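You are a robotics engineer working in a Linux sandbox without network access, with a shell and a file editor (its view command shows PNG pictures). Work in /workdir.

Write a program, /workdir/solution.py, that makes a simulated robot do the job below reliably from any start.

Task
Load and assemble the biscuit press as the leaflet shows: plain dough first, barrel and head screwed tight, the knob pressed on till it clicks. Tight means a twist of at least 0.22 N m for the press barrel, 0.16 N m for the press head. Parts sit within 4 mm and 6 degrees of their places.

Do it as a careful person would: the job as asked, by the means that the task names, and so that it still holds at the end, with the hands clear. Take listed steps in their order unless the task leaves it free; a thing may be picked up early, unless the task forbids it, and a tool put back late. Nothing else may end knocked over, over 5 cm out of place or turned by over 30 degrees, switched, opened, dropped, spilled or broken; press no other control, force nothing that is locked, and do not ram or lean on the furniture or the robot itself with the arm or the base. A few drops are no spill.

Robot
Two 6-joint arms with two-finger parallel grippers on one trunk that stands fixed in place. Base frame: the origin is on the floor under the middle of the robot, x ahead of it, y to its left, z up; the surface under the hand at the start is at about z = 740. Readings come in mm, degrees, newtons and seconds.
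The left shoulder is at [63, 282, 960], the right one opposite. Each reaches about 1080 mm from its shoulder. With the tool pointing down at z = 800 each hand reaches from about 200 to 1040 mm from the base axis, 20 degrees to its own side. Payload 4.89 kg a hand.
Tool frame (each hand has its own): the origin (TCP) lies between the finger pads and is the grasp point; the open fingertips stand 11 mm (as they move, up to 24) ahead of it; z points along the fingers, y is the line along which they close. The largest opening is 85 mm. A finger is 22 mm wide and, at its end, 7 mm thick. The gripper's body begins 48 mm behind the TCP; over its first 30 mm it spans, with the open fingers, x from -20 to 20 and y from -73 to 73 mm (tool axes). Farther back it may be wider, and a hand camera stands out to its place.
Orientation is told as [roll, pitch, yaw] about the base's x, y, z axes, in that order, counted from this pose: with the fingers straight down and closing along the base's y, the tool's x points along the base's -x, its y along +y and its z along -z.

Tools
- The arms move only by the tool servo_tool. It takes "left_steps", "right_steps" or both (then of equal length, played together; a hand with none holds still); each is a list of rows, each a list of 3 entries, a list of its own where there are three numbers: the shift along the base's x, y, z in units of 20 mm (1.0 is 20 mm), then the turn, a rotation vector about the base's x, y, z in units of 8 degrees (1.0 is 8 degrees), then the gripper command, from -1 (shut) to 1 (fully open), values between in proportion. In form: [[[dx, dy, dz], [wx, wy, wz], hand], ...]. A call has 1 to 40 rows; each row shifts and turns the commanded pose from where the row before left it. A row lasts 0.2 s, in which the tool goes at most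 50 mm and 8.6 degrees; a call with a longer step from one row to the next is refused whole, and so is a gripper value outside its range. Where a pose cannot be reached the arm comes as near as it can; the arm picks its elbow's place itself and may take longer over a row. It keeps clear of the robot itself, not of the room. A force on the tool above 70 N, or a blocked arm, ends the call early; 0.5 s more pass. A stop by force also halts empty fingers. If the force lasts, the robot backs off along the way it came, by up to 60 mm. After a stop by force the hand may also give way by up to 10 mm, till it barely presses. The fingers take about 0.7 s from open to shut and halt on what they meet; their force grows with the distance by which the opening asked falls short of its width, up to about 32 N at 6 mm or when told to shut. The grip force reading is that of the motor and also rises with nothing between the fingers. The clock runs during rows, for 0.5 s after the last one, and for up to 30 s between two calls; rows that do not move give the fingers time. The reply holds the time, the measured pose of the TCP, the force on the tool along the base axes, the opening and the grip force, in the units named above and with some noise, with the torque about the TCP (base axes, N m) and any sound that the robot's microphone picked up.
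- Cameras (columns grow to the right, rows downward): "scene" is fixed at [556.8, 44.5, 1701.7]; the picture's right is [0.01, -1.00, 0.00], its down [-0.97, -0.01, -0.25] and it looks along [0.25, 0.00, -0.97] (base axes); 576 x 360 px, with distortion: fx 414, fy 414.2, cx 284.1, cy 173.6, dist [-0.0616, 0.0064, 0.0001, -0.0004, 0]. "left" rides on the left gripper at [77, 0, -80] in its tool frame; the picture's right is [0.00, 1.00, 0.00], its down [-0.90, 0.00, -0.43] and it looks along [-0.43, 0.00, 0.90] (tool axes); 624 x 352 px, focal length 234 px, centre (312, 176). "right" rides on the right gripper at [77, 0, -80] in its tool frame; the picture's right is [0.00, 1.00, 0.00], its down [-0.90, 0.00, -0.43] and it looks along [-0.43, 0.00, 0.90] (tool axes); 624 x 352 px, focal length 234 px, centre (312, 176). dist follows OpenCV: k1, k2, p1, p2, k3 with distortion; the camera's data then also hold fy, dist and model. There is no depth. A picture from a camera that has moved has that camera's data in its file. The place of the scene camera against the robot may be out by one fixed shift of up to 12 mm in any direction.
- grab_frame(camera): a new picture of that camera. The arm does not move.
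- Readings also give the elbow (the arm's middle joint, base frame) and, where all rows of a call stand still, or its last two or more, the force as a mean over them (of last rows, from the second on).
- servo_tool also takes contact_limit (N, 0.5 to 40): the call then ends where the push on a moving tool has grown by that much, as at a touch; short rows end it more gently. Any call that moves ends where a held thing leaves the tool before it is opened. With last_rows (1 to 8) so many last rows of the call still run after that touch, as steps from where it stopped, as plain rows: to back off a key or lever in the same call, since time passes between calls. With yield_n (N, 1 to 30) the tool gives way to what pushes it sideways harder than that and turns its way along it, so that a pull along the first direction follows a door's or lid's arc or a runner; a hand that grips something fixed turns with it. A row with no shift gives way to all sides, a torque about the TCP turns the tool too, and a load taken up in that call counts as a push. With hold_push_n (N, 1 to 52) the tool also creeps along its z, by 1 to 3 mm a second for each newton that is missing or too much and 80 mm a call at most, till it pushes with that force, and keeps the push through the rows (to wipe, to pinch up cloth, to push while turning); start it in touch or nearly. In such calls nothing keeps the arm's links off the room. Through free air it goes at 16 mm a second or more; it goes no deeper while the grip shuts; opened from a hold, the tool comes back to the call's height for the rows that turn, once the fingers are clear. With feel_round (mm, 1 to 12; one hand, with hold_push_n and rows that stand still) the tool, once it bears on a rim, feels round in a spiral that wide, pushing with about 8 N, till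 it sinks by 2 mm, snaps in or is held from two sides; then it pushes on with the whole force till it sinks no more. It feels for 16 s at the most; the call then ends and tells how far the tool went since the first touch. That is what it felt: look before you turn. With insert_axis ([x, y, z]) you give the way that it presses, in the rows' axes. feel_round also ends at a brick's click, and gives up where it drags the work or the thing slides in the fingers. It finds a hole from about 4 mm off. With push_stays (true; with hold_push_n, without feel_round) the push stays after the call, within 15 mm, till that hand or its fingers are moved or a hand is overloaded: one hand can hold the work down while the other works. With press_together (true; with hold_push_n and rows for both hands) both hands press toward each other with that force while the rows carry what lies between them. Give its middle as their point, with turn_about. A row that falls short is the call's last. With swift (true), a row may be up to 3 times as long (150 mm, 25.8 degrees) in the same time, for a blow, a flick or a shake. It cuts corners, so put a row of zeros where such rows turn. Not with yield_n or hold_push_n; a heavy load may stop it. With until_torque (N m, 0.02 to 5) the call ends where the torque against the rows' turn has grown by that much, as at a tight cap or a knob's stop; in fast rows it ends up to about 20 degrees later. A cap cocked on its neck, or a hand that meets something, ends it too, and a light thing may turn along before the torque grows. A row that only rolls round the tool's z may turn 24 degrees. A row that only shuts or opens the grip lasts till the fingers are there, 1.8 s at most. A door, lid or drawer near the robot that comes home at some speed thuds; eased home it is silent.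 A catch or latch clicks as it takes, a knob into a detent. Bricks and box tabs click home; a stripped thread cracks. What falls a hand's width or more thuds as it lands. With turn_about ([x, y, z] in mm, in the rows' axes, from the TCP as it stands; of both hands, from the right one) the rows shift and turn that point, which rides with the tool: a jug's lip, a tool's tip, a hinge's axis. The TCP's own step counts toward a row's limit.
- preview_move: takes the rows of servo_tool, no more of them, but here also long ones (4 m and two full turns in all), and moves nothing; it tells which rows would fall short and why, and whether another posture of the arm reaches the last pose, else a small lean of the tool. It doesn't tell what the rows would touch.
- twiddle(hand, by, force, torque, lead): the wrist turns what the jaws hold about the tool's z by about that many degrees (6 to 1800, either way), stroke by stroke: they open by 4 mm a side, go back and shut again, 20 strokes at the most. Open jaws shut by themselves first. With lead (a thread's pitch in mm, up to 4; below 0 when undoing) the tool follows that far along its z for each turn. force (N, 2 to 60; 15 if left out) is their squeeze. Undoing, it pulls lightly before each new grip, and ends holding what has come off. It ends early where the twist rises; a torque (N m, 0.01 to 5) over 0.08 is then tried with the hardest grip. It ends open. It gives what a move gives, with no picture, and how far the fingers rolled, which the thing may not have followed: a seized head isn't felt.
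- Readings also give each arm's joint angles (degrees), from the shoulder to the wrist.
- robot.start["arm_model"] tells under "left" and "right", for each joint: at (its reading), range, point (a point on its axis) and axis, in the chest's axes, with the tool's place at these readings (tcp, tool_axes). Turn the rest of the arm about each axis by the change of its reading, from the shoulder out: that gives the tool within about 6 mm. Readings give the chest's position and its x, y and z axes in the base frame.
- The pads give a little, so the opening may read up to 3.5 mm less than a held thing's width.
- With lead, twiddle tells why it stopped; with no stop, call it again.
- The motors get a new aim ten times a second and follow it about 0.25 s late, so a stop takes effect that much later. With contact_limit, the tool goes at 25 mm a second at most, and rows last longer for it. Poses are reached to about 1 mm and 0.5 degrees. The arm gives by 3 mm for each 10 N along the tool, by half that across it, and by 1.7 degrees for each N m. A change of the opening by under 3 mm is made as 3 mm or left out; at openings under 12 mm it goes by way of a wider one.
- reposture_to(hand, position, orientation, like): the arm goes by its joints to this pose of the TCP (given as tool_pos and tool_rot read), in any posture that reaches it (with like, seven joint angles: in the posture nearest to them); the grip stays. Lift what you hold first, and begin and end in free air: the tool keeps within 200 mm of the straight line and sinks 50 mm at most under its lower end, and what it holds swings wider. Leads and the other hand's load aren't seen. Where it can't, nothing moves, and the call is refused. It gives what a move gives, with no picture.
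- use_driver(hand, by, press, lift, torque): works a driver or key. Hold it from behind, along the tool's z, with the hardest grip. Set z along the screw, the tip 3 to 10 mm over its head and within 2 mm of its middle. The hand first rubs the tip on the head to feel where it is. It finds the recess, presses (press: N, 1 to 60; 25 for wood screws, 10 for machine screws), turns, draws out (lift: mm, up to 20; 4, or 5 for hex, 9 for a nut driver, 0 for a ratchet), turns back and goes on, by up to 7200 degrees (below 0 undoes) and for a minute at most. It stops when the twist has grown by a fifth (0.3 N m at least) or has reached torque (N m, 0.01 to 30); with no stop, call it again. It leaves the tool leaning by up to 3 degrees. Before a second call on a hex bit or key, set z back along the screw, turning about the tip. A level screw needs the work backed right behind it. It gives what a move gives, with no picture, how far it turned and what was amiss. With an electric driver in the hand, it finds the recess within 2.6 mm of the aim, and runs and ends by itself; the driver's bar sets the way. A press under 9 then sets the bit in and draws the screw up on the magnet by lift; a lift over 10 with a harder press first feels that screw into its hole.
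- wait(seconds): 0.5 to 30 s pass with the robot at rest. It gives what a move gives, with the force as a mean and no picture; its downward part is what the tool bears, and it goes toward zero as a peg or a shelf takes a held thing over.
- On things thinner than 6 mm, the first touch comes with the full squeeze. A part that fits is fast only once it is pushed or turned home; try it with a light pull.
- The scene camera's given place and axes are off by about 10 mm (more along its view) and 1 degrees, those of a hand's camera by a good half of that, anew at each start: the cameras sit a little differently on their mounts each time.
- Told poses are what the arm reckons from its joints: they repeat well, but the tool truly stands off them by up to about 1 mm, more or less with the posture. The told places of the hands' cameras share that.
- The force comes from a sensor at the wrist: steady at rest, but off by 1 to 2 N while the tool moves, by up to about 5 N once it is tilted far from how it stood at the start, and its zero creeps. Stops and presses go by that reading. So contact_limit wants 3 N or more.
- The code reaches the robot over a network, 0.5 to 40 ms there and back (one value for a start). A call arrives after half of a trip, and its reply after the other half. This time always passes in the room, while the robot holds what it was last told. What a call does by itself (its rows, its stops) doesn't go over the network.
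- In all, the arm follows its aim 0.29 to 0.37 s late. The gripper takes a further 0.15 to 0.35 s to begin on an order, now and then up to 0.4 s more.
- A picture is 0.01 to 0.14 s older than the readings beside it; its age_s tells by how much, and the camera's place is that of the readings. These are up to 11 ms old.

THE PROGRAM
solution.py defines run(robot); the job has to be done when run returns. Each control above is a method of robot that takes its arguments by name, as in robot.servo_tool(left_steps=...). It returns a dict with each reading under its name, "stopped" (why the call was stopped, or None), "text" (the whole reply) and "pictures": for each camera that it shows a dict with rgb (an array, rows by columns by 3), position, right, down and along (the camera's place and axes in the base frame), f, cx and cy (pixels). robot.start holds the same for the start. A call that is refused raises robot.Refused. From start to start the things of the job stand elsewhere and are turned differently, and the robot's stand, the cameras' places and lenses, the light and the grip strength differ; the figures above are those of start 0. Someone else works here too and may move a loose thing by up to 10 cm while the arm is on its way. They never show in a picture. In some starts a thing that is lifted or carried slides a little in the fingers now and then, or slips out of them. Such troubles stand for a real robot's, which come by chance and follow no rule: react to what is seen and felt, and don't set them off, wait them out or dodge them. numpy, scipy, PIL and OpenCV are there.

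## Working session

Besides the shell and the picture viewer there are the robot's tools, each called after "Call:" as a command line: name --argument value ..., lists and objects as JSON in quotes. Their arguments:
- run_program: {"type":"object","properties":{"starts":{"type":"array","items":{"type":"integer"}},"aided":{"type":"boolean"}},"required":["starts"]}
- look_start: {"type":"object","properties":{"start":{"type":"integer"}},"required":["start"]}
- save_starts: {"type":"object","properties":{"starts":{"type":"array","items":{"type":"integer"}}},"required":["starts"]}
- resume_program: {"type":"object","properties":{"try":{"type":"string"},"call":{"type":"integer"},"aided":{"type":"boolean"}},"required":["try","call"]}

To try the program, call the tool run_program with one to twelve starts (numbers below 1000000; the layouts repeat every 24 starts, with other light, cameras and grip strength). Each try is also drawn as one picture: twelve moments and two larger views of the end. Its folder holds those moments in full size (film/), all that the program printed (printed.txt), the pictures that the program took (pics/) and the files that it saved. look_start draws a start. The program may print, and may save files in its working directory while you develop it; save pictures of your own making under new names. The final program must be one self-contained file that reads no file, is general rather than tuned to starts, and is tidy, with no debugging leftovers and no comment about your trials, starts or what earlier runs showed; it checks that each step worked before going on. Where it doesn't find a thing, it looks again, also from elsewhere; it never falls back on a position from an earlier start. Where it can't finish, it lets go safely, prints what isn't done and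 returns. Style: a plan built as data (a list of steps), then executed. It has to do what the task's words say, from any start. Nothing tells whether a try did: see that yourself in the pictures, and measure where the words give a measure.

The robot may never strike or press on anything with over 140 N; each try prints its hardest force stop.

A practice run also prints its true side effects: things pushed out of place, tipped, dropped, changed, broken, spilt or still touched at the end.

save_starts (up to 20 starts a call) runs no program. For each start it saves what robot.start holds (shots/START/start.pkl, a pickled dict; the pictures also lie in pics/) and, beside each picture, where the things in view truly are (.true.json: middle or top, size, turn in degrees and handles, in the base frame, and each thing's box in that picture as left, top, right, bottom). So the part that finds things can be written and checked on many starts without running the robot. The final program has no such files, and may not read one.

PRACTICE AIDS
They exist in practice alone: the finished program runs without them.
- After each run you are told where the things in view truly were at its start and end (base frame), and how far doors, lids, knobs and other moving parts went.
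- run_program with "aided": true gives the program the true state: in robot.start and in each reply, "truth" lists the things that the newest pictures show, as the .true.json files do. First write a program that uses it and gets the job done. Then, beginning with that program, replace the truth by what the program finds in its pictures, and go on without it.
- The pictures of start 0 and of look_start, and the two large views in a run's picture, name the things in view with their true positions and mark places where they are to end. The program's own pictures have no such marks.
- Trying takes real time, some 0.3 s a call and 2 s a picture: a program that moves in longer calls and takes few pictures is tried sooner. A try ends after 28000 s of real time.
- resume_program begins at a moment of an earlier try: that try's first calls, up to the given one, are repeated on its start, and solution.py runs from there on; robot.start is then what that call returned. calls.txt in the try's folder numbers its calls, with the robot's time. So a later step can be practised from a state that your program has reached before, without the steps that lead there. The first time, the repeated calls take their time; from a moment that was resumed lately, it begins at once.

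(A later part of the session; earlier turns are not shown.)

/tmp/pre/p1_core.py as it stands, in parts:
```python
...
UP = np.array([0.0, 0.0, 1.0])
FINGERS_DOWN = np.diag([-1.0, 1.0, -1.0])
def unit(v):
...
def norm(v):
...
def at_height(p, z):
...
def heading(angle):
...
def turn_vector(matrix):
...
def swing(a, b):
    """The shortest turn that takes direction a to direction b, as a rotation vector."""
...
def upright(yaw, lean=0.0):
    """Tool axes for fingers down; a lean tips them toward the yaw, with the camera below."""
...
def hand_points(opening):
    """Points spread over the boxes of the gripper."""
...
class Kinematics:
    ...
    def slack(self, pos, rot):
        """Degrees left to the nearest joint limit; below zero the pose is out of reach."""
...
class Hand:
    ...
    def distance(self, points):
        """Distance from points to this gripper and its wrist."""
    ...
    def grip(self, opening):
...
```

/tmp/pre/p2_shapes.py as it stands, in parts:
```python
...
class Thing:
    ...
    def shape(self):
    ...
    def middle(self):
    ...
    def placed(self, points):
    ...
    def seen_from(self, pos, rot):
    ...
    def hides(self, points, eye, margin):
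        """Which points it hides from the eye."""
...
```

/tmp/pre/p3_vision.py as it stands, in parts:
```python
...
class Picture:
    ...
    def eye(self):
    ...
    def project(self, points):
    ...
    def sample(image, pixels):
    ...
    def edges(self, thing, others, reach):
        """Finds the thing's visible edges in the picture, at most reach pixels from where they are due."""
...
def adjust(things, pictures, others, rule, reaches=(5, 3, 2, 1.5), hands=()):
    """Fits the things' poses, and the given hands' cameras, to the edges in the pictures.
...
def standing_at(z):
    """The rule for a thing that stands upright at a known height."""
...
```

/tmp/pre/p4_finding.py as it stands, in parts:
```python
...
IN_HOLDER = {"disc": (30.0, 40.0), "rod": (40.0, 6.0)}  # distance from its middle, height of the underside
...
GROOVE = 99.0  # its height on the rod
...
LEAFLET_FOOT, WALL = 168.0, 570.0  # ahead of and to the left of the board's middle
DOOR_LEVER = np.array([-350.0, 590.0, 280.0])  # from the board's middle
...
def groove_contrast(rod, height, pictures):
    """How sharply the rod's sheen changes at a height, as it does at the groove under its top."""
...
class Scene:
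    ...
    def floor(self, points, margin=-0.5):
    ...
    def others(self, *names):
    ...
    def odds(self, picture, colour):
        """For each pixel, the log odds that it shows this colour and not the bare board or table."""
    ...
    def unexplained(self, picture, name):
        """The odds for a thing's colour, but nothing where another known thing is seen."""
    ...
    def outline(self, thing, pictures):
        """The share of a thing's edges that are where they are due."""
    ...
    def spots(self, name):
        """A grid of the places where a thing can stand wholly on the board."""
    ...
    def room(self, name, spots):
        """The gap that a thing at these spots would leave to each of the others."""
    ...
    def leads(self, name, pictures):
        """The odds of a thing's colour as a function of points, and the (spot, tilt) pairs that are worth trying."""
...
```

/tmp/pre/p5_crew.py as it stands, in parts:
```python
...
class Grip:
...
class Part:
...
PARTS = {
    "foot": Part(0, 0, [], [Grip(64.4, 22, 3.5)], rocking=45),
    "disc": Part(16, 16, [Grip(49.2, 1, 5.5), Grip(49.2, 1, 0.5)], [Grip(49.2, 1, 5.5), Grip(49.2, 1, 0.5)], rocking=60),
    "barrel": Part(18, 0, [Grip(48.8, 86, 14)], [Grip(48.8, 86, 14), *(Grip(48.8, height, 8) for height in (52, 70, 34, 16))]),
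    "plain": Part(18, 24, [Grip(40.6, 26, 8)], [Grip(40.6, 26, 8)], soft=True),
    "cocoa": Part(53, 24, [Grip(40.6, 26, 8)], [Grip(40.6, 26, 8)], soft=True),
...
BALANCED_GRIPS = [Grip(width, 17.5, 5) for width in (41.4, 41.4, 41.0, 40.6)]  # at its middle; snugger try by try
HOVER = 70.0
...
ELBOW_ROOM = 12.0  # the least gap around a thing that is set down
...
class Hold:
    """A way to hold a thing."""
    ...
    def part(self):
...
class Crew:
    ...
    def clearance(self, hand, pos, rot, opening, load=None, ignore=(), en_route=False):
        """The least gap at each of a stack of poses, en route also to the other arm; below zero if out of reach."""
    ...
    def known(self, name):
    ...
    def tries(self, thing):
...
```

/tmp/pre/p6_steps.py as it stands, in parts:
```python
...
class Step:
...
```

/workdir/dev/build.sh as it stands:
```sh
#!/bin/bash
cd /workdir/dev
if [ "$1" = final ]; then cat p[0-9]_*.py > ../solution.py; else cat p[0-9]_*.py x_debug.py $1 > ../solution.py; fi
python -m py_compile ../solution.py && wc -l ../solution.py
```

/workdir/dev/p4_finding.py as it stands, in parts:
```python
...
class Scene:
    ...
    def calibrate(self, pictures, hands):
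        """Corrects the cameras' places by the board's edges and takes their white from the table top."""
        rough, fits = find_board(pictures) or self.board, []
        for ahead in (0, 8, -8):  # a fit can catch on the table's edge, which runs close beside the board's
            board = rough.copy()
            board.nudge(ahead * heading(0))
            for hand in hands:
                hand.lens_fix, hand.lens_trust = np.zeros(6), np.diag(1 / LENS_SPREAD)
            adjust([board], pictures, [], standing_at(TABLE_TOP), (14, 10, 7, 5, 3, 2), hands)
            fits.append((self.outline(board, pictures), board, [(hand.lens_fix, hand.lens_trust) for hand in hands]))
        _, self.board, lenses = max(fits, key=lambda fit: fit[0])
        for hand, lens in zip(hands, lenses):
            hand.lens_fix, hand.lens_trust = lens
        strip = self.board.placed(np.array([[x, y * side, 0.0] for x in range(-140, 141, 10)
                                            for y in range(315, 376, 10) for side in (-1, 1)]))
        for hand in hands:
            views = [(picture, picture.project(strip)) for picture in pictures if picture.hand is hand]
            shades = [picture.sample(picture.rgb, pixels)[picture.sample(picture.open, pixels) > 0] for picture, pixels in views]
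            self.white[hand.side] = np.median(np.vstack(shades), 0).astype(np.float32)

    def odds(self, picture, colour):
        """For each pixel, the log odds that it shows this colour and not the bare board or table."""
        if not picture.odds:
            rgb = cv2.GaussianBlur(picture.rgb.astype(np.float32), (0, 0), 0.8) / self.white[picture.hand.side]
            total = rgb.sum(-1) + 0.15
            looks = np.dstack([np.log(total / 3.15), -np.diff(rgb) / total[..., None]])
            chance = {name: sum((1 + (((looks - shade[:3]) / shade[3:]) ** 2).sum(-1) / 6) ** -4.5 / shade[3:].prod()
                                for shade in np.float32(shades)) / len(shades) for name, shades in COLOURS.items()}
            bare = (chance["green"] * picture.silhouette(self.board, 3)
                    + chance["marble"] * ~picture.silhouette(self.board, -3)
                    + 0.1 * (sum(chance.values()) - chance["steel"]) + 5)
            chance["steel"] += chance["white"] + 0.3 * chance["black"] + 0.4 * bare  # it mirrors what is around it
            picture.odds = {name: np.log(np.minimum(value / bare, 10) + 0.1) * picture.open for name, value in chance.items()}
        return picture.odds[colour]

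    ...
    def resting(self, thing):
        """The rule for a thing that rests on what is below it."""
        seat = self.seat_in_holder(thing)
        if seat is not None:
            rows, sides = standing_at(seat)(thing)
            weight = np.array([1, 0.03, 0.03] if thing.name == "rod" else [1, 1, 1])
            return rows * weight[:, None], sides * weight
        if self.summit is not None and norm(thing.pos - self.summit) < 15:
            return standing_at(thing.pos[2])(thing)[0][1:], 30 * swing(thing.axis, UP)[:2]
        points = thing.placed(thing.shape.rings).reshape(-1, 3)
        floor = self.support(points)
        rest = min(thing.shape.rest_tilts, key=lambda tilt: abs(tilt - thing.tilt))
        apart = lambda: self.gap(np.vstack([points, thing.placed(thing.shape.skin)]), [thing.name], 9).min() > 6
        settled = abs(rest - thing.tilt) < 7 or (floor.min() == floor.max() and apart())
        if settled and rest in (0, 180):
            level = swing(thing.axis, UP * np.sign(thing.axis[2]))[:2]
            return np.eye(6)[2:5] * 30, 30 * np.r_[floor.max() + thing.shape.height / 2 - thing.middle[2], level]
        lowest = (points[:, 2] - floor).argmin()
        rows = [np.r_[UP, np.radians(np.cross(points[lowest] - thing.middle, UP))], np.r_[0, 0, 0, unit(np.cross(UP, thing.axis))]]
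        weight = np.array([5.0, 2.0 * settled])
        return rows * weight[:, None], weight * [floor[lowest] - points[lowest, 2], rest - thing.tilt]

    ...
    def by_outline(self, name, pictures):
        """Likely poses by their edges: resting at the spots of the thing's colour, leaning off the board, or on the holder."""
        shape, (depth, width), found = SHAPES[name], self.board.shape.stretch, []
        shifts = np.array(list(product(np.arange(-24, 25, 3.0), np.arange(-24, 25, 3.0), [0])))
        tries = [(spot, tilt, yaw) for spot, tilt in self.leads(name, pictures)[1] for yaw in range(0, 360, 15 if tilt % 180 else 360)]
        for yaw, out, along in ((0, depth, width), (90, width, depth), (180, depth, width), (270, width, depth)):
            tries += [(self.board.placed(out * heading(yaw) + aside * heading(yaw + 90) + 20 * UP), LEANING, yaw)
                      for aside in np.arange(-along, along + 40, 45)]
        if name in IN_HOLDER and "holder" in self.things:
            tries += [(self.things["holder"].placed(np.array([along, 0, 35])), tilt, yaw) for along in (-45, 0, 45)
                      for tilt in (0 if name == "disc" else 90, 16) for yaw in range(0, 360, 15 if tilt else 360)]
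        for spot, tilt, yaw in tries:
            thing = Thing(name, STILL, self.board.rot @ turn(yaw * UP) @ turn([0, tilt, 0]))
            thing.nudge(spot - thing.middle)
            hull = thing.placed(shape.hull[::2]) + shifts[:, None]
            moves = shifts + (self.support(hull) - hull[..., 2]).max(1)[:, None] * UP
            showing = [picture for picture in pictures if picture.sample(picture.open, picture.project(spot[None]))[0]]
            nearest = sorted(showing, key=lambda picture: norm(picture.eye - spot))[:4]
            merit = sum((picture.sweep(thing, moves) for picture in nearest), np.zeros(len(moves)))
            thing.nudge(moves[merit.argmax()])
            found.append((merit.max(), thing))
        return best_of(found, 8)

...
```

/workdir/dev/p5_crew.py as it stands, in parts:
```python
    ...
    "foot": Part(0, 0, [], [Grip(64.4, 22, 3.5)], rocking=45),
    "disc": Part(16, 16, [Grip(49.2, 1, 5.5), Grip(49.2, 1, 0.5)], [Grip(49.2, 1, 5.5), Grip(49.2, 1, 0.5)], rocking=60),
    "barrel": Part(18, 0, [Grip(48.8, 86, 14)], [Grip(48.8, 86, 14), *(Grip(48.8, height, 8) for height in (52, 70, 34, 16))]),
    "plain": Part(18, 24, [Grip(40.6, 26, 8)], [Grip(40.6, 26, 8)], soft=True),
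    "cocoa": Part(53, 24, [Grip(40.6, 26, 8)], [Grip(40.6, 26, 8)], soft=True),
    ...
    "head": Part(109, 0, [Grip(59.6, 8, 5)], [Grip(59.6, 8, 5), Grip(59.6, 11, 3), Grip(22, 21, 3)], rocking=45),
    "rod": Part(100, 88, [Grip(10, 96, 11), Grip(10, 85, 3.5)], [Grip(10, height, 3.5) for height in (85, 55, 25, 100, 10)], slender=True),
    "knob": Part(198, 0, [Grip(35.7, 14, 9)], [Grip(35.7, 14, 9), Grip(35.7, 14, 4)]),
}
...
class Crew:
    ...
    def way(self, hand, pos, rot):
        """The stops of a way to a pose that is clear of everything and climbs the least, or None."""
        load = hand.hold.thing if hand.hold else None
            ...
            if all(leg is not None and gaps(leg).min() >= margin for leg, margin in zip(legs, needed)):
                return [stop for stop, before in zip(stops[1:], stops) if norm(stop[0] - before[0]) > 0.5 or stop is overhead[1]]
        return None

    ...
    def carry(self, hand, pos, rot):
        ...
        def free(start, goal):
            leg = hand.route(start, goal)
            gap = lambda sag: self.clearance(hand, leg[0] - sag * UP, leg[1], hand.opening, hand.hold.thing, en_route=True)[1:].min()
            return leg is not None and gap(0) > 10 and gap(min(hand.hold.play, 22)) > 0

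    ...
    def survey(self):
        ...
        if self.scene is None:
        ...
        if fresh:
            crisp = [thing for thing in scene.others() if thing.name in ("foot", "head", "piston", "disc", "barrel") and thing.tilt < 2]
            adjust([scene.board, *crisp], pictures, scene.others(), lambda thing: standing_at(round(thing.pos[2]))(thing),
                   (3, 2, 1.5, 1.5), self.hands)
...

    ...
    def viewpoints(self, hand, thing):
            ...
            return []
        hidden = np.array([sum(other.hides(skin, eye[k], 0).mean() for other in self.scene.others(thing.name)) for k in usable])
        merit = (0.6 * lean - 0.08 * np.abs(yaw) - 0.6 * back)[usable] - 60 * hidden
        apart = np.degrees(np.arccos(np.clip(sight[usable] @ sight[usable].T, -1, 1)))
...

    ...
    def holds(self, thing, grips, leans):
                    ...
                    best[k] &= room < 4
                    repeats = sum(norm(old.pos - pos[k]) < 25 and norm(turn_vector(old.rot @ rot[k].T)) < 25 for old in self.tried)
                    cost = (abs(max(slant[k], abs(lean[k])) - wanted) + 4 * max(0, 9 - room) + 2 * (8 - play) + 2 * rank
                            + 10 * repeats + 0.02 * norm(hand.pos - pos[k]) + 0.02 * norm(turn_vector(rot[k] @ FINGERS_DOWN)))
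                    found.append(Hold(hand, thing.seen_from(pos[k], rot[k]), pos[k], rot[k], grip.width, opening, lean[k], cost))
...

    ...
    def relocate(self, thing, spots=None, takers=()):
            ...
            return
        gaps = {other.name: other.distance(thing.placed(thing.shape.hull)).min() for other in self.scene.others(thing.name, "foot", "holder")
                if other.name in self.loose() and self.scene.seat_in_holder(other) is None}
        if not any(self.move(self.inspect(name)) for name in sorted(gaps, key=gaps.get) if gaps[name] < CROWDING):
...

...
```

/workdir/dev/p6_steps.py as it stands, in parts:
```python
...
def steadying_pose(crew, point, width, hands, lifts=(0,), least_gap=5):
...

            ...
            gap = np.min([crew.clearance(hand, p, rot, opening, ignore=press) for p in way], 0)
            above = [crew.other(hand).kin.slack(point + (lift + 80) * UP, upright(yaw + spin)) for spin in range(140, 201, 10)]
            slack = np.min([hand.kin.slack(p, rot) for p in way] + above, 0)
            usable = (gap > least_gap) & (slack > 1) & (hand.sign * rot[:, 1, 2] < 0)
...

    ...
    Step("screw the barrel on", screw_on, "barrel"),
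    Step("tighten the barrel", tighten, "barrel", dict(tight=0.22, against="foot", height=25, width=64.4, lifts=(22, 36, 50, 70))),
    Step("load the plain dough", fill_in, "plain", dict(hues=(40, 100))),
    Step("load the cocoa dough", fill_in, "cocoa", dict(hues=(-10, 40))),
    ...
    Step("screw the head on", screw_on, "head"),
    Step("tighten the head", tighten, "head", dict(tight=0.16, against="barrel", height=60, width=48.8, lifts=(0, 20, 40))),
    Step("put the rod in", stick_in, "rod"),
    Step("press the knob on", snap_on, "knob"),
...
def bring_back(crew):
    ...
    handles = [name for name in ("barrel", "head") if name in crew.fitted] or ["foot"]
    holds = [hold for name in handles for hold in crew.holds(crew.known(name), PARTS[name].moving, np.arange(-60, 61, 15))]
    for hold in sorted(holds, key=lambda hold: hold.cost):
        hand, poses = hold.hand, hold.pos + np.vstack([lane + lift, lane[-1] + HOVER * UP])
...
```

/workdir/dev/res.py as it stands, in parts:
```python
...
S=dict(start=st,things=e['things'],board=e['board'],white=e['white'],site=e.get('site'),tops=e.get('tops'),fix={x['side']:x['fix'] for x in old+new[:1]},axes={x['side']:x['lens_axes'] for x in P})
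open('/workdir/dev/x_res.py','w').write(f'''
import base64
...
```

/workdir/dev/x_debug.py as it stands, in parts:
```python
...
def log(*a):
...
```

```bash
cd /workdir/dev; cat > /tmp/wrap.py <<'EOF'
import glob
R={
('p1',322):'''        rigid = self.hold and not self.hold.part.soft
        if rigid and (abs(self.opening - self.hold.width) > 4 or self.opening < self.asked + 0.8):''',
('p2',154):'''        first = np.maximum(along - half, 1.5)
        last = np.minimum(along + half, (top - points[:, 2]) / np.maximum(ray[:, 2], 0.01))''',
('p2',158):'''        probes = points[near, None] + depth[..., None] * ray[near, None]
        hidden[near] = self.distance(probes).min(-1, initial=9) < margin''',
('p3',82):'''        best = (np.sqrt(middle * clear) * np.exp(-0.9 * (steps[2:-2] / reach) ** 2)).argmax(1)
        rows = np.arange(len(points))''',
('p3',84):'''        fraction = 0.25 * (after - before) / np.maximum(2 * top - before - after, 1e-3)
        offset = steps[best + 2] + np.clip(fraction, -0.5, 0.5)''',
('p3',92):'''        power = (dx ** 2 + dy ** 2).sum(-1) + 40.0 ** 2
        return np.dstack([(dx ** 2 - dy ** 2).sum(-1), (2 * dx * dy).sum(-1)]) / power[..., None]''',
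('p4',64):'''        bands = rod.shape.radius * facing + np.multiply.outer((height - 2, height + 2), UP)[:, None]
        pixels = picture.project(rod.placed(bands))''',
('p4',65):'''        in_view = picture.sample(picture.open, pixels).all(0)
        changes += list(norm(np.subtract(*picture.sample(picture.tones, pixels)))[in_view])''',
('p4',89):'''        """The height of what a thing with these points rests on: the floor, or the holder under its middle."""''',
('p4',99):'''        to_lever = norm((points - self.board.pos - DOOR_LEVER) * [0.5, 1, 1]) - 80
        to_room = [0.8 * (LEAFLET_FOOT - x) + 0.6 * z, WALL - y, to_lever]''',
('p4',128):'''            shades = [picture.sample(picture.rgb, pixels)[picture.sample(picture.open, pixels) > 0]
                      for picture, pixels in views]''',
('p4',143):'''            picture.odds = {name: np.log(np.minimum(value / bare, 10) + 0.1) * picture.open
                            for name, value in chance.items()}''',
('p4',162):'''        if (thing.name in IN_HOLDER and holder and thing.tilt < 20
                and holder.distance(at_height(thing.pos, holder.middle[2])) < 0):''',
('p4',185):'''        rows = [np.r_[UP, np.radians(np.cross(points[lowest] - thing.middle, UP))],
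                np.r_[0, 0, 0, unit(np.cross(UP, thing.axis))]]''',
('p4',192):'''        odds = [picture.sample(self.unexplained(picture, thing.name), pixels)[picture.sample(picture.open, pixels) > 0]''',
('p4',193):'''                for picture, pixels in views]
        return np.concatenate([[]] + odds)''',
('p4',207):'''        found = [edges for picture in pictures if (edges := picture.edges(thing, [self.board, *self.others()], 2))]''',
('p4',214):'''        by_colour, in_view = 1 + 0.35 * odds.sum() / (shown + 20), min(1, 3 * shown / (len(odds) + 1))
        return self.outline(thing, pictures) * by_colour * in_view''',
('p4',251):'''        blur = min(shape.extent, 3 * shape.radius + norm(shape.stretch)) / 8
        score = cv2.GaussianBlur(np.maximum(colour_at(ground), 0), (0, 0), blur)''',
('p4',254):'''            propped = (self.gap(spot[None], [name], 99)[0] < shape.extent
                       or self.floor(spot, shape.extent) > self.floor(spot, -shape.extent))''',
('p4',279):'''        """Likely poses by their edges: at the spots of the thing's colour, leaning off the board, or on the holder."""''',
('p4',282):'''        tries = [(spot, tilt, yaw) for spot, tilt in self.leads(name, pictures)[1]
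                 for yaw in range(0, 360, 15 if tilt % 180 else 360)]''',
('p4',316):'''                outward = np.stack([offsets[0] ** 2 - offsets[1] ** 2, 2 * offsets[0] * offsets[1]])
                kernels = outward * ring / distance ** 2''',
('p4',317):'''                votes = sum(cv2.filter2D(part, -1, kernel) for part, kernel in zip(tensor, kernels))
                score = score + votes / ring.sum()''',
('p4',361):'''            groove_at = lambda height: groove_contrast(best, height, pictures)
            if name == "rod" and best.tilt > 20 and groove_at(GROOVE) < groove_at(best.shape.height - GROOVE):''',
('p5',30):'''    "disc": Part(16, 16, [Grip(49.2, 1, 5.5), Grip(49.2, 1, 0.5)],
                 [Grip(49.2, 1, 5.5), Grip(49.2, 1, 0.5)], rocking=60),''',
('p5',31):'''    "barrel": Part(18, 0, [Grip(48.8, 86, 14)],
                   [Grip(48.8, 86, 14), *(Grip(48.8, height, 8) for height in (52, 70, 34, 16))]),''',
('p5',36):'''    "rod": Part(100, 88, [Grip(10, 96, 11), Grip(10, 85, 3.5)],
                [Grip(10, height, 3.5) for height in (85, 55, 25, 100, 10)], slender=True),''',
('p5',141):'''            midway = at_ends.min() if norm(pos - hand.pos) < 40 else wanted
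            needed = np.minimum((at_ends[0], midway, at_ends[1]), wanted)''',
('p5',143):'''                return [stop for stop, before in zip(stops[1:], stops)
                        if norm(stop[0] - before[0]) > 0.5 or stop is overhead[1]]''',
('p5',158):'''            gap = lambda sag: self.clearance(hand, leg[0] - sag * UP, leg[1], hand.opening, hand.hold.thing,
                                             en_route=True)[1:].min()''',
('p5',221):'''            crisp = [thing for thing in scene.others()
                     if thing.name in ("foot", "head", "piston", "disc", "barrel") and thing.tilt < 2]''',
('p5',222):'''            as_it_stands = lambda thing: standing_at(round(thing.pos[2]))(thing)''',
('p5',223):'''            adjust([scene.board, *crisp], pictures, scene.others(), as_it_stands, (3, 2, 1.5, 1.5), self.hands)''',
('p5',256):'''        hidden = np.array([sum(other.hides(skin, eye[k], 0).mean() for other in self.scene.others(thing.name))
                           for k in usable])''',
('p5',263):'''        remoteness = lambda hand: norm(thing.pos - hand.kin.base) + 0.1 * norm(thing.pos - hand.pos)
        for hand in sorted(self.hands, key=remoteness):''',
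('p5',290):'''        if PARTS[thing.name].soft:  # square fingertips would land on it; the more they slant, the better they pass''',
('p5',301):'''                swept = hand_points(round(opening)) @ rot[trying].transpose(0, 2, 1) + above[..., None, :]
                own = thing.distance(swept).min((0, 2), initial=9)''',
('p5',304):'''                    repeats = sum(norm(old.pos - pos[k]) < 25 and norm(turn_vector(old.rot @ rot[k].T)) < 25
                                  for old in self.tried)''',
('p5',305):'''                    cost = (abs(max(slant[k], abs(lean[k])) - wanted) + 4 * max(0, 9 - room) + 2 * (8 - play)
                            + 2 * rank + 10 * repeats + 0.02 * norm(hand.pos - pos[k])''',
('p5',306):'''                            + 0.02 * norm(turn_vector(rot[k] @ FINGERS_DOWN)))''',
('p5',307):'''                    held = thing.seen_from(pos[k], rot[k])
                    found.append(Hold(hand, held, pos[k], rot[k], grip.width, opening, lean[k], cost))''',
('p5',355):'''        miss = lambda thing: np.r_[expected.middle - thing.middle, swing(thing.axis, expected.axis)]
        between_pads = lambda thing: (frame, frame @ miss(thing))''',
('p5',399):'''        stages = ((0, hold.width, None), (0, hold.opening, None), (5, hold.width, load),
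                  (HOVER / 2, hold.opening, load), (HOVER, hold.opening, load))
        for spot in spots:''',
('p5',401):'''                          for height, opening, carried in stages], 0)''',
('p5',402):None,
('p5',405):'''                turning = norm(turn_vector(rot @ hold.rot.T))
                best = np.argmax(np.minimum(gap, 12) - 99 * (gap <= 3) + 10 * toward_arm - 0.01 * turning)''',
('p5',433):'''        repeats = sum(norm((spots - pos)[:, :2]) < 60 for pos in untipped)  # a log is not laid there again''',
('p5',438):'''        """Stands a thing up at a place handy also for the takers, or lays it there top toward the arm, if it can."""''',
('p5',441):'''        grips = BALANCED_GRIPS[:self.tries(thing) + 1][-1:] if limp else part.moving
        holds = self.holds(thing, grips, np.arange(-135, 136, 15))''',
('p5',452):'''        """The ways to tip a lying log over a rim onto that end: (merit, (hold, positions, rots))."""''',
('p5',485):'''        """Moves a thing; if no hand gets at it, moves a part that crowds it, or else pushes it into the open."""''',
('p5',488):'''        gaps = {other.name: other.distance(thing.placed(thing.shape.hull)).min()
                for other in self.scene.others(thing.name, "foot", "holder")''',
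('p5',513):'''                    merit = room[-1] + 0.1 * (length - abs(lean)) + min(gap, 10) - 5 * share
                    yield merit, (hand, start, rot, track[-1] + 5 * way)''',
('p5',531):'''        press = [name, "foot", *self.fitted]
        gap = np.min([self.clearance(hold.hand, pos + h * UP, rot, hold.opening, ignore=press) for h in heights], 0)''',
('p6',62):'''    """Lowers the held part until its underside is so deep in the press, trying a little aside if it is caught."""''',
('p6',64):'''    tries = ((0, 0), (0.8, 0), (0.8, 120), (0.8, 240), (1.5, 60), (1.5, 180), (1.5, 300))
    for aside in (length * heading(angle) for length, angle in tries):''',
('p6',107):'''            above = [crew.other(hand).kin.slack(point + (lift + 80) * UP, upright(yaw + spin))
                     for spin in range(140, 201, 10)]''',
('p6',145):'''    cost = (999 * (slack < 2) + 2 * np.maximum(14 - slack, 0) + 0.1 * np.abs(spots[:, 1])
            + 12 * (norm(spots - foot.pos) > 0))''',
('p6',147):'''        if name in PARTS:
            cost += 0.3 * np.clip(45 - gap, 0, 45 - ELBOW_ROOM) + (gap < ELBOW_ROOM) * 25
        else:
            cost += 999 * (gap < 25) + np.maximum(50 - gap, 0)''',
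('p6',175):'''    """Whether a part has yet to be brought; one that is nowhere in sight, or was lost over the press, may be in it."""''',
('p6',359):'''    """Turns a part tight while the other hand holds what it is screwed to, lifted to where that hand gets at it."""''',
('p6',431):'''    Step("tighten the barrel", tighten, "barrel",
         dict(tight=0.22, against="foot", height=25, width=64.4, lifts=(22, 36, 50, 70))),''',
('p6',436):'''    Step("tighten the head", tighten, "head",
         dict(tight=0.16, against="barrel", height=60, width=48.8, lifts=(0, 20, 40))),''',
('p6',475):'''    holds = [hold for name in handles
             for hold in crew.holds(crew.known(name), PARTS[name].moving, np.arange(-60, 61, 15))]''',
('p3',45):None,('p3',46):None,('p3',47):None,('p3',48):None,
}
for f in sorted(glob.glob('/tmp/pre/p[0-9]_*.py')):
    k=f.split('/')[-1]; L=open(f).read().split('\n'); out=[]
    for i,l in enumerate(L,1):
        if (k[:2],i) in R:
            if len(l)<=120: print('short',k[:2],i,l[:110])
            if R[k[:2],i] is not None: out.append(R[k[:2],i])
        else: out.append(l)
    open('/workdir/dev/'+k,'w').write('\n'.join(out))
EOF
python /tmp/wrap.py; ./build.sh final; awk 'length($0)>120 {print substr(FILENAME,1,2)":"FNR":"$0}' p[0-9]_*.py; grep -n "sweep\|def sample" p3_vision.py | head -3; sed -n 38,50p p3_vision.py; cat t_det.py | head -40
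```

```text
short p3 45     def on_plane(self, pixels, z):
short p3 46         ray = np.concatenate([(pixels - self.centre) / self.focal, np.ones(pixels.shape[:-1] + (1,))], -1) @ s
short p3 47         return self.eye + ray * (z - self.eye[2]) / np.minimum(ray[..., 2:], -0.05)
short p3 48 
short p4 193                                       for picture, pixels in views])
short p5 223                    (3, 2, 1.5, 1.5), self.hands)
short p5 305                     cost = (abs(max(slant[k], abs(lean[k])) - wanted) + 4 * max(0, 9 - room) + 2 * (8 - play) 
short p5 399         for spot in spots:
2173 ../solution.py
46:    def sample(image, pixels):
93:    def sweep(self, thing, moves):
        mask = np.zeros(self.open.shape, np.uint8)
        rings = np.round(8 * self.project(thing.placed(thing.shape.rings))).astype(np.int32)
        for band in np.concatenate([rings, np.roll(rings, 1, 0)], 1):
            cv2.fillConvexPoly(mask, cv2.convexHull(band), 1, shift=3)
        brush = np.ones((2 * abs(grow) + 1,) * 2, np.uint8)
        return (cv2.dilate if grow > 0 else cv2.erode)(mask, brush) > 0

    @staticmethod
    def sample(image, pixels):
        flat = pixels.reshape(len(pixels), -1, 2).astype(np.float32)
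        return cv2.remap(image, flat, None, cv2.INTER_LINEAR).reshape(pixels.shape[:-1] + image.shape[2:])

    def edges(self, thing, others, reach):
from lib import *
import pickle
from multiprocessing import Pool
cv2.setNumThreads(1)
def one(s):
    d,H=setup(s); out=[]; t0=time.time()
    P=[pic_of(e,H) for e in d['log']]; S=[p for p in P if p.tag=='survey']
    sc=Scene(find_board(S)); sc.calibrate(S,list(H.values()))
    for least in (SURE_MATCH,GOOD_MATCH):
        for k in SEARCH_ORDER:
            if k not in sc.things: sc.search(k,S,GOOD_MATCH if k in('foot','holder') else least)
    for k in SEARCH_ORDER:
        o=d['truth'][NAMES[k]]; t=sc.things.get(k)
        if t is None: out.append(f'{s} MISSING {k}'); continue
        e=t.middle-o['centre']; e[2]*=k!='holder'; m=sc.match(t,S)
        if norm(e)>2.5 or abs(t.tilt-o['tilt'])>3.5: out.append(f'{s} OFF {k} {e.round(1)} tilt {t.tilt:.0f}/{o["tilt"]} {m:.2f}')
        if k=='barrel' and o['tilt']>3: out.append(f'{s}   barrel az err {azimuth(t.axis)-o["yaw"]+90:.1f} {m:.2f}')
        SHAPES['dummy']=SHAPES[k]; del sc.things[k]; sc.things['dummy']=Thing('dummy',t.pos,t.rot)
        G=globals(); pass
        if k not in('holder','foot'): sc.search(k,S,0)
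        pass
        f=sc.things.get(k); w=sc.match(f,S) if f else 0
        if w>0.3: out.append(f'{s} FALSE {k} {f.middle.round()} {f.tilt:.0f} {w:.2f}')
        del sc.things['dummy']; sc.things[k]=t
        out.append((k,m,w,norm(e)))
    return out
if __name__=='__main__':
    ss=[int(a) for a in sys.argv[1:]] or range(96,120); A={}
    for out in Pool(2).imap(one,ss):
        for o in out:
            if isinstance(o,str): print(o)
            else: A.setdefault(o[0],[]).append(o[1:])
    for k,v in A.items(): v=np.array(v); print(k.ljust(7),'min',v.min(0).round(2)[:1],'med',np.median(v,0).round(2),'max',v.max(0).round(2)[1:])
```

```bash
cd /workdir/dev; timeout 300 python t_det.py 96 104 2>&1 | tail -16; timeout 250 python dry.py 3 8 126 208 | cut -c1-200; ./build.sh final; cp ../solution.py final_a.py.bak
```

```text
96   barrel az err 0.2 1.15
104   barrel az err -0.4 0.93
104 FALSE piston [681.  37. 759.] 109 0.32
foot    min [1.11] med [1.12 0.   1.27] max [0.   1.68]
holder  min [0.99] med [1.01 0.   0.94] max [0.   1.11]
head    min [0.8] med [0.81 0.07 0.94] max [0.08 1.43]
plain   min [1.05] med [1.12 0.02 1.57] max [0.02 2.03]
cocoa   min [0.88] med [0.91 0.05 1.51] max [0.05 2.27]
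knob    min [0.77] med [0.8  0.   1.25] max [0.01 1.56]
barrel  min [0.93] med [1.04 0.23 1.67] max [0.24 1.86]
disc    min [0.98] med [0.99 0.23 1.04] max [0.24 1.09]
rod     min [0.53] med [0.56 0.15 1.28] max [0.2  1.36]
piston  min [0.7] med [0.79 0.28 1.21] max [0.32 1.64]
3 ok picks 12 foot 745,3 15s slack 3 hands (9, 'tighten the head')
8 ok picks 14 foot 752,-67 15s slack -4 hands (9, 'tighten the head') | screw the barrel on: the barrel takes no thread
126 ok picks 16 foot 706,101 24s slack -2 hands (9, 'tighten the head') | screw the barrel on: the barrel takes no thread | no tip plain
208 ok picks 15 foot 776,-5 20s slack -3 hands (9, 'tighten the head') | no tip cocoa
2173 ../solution.py
```

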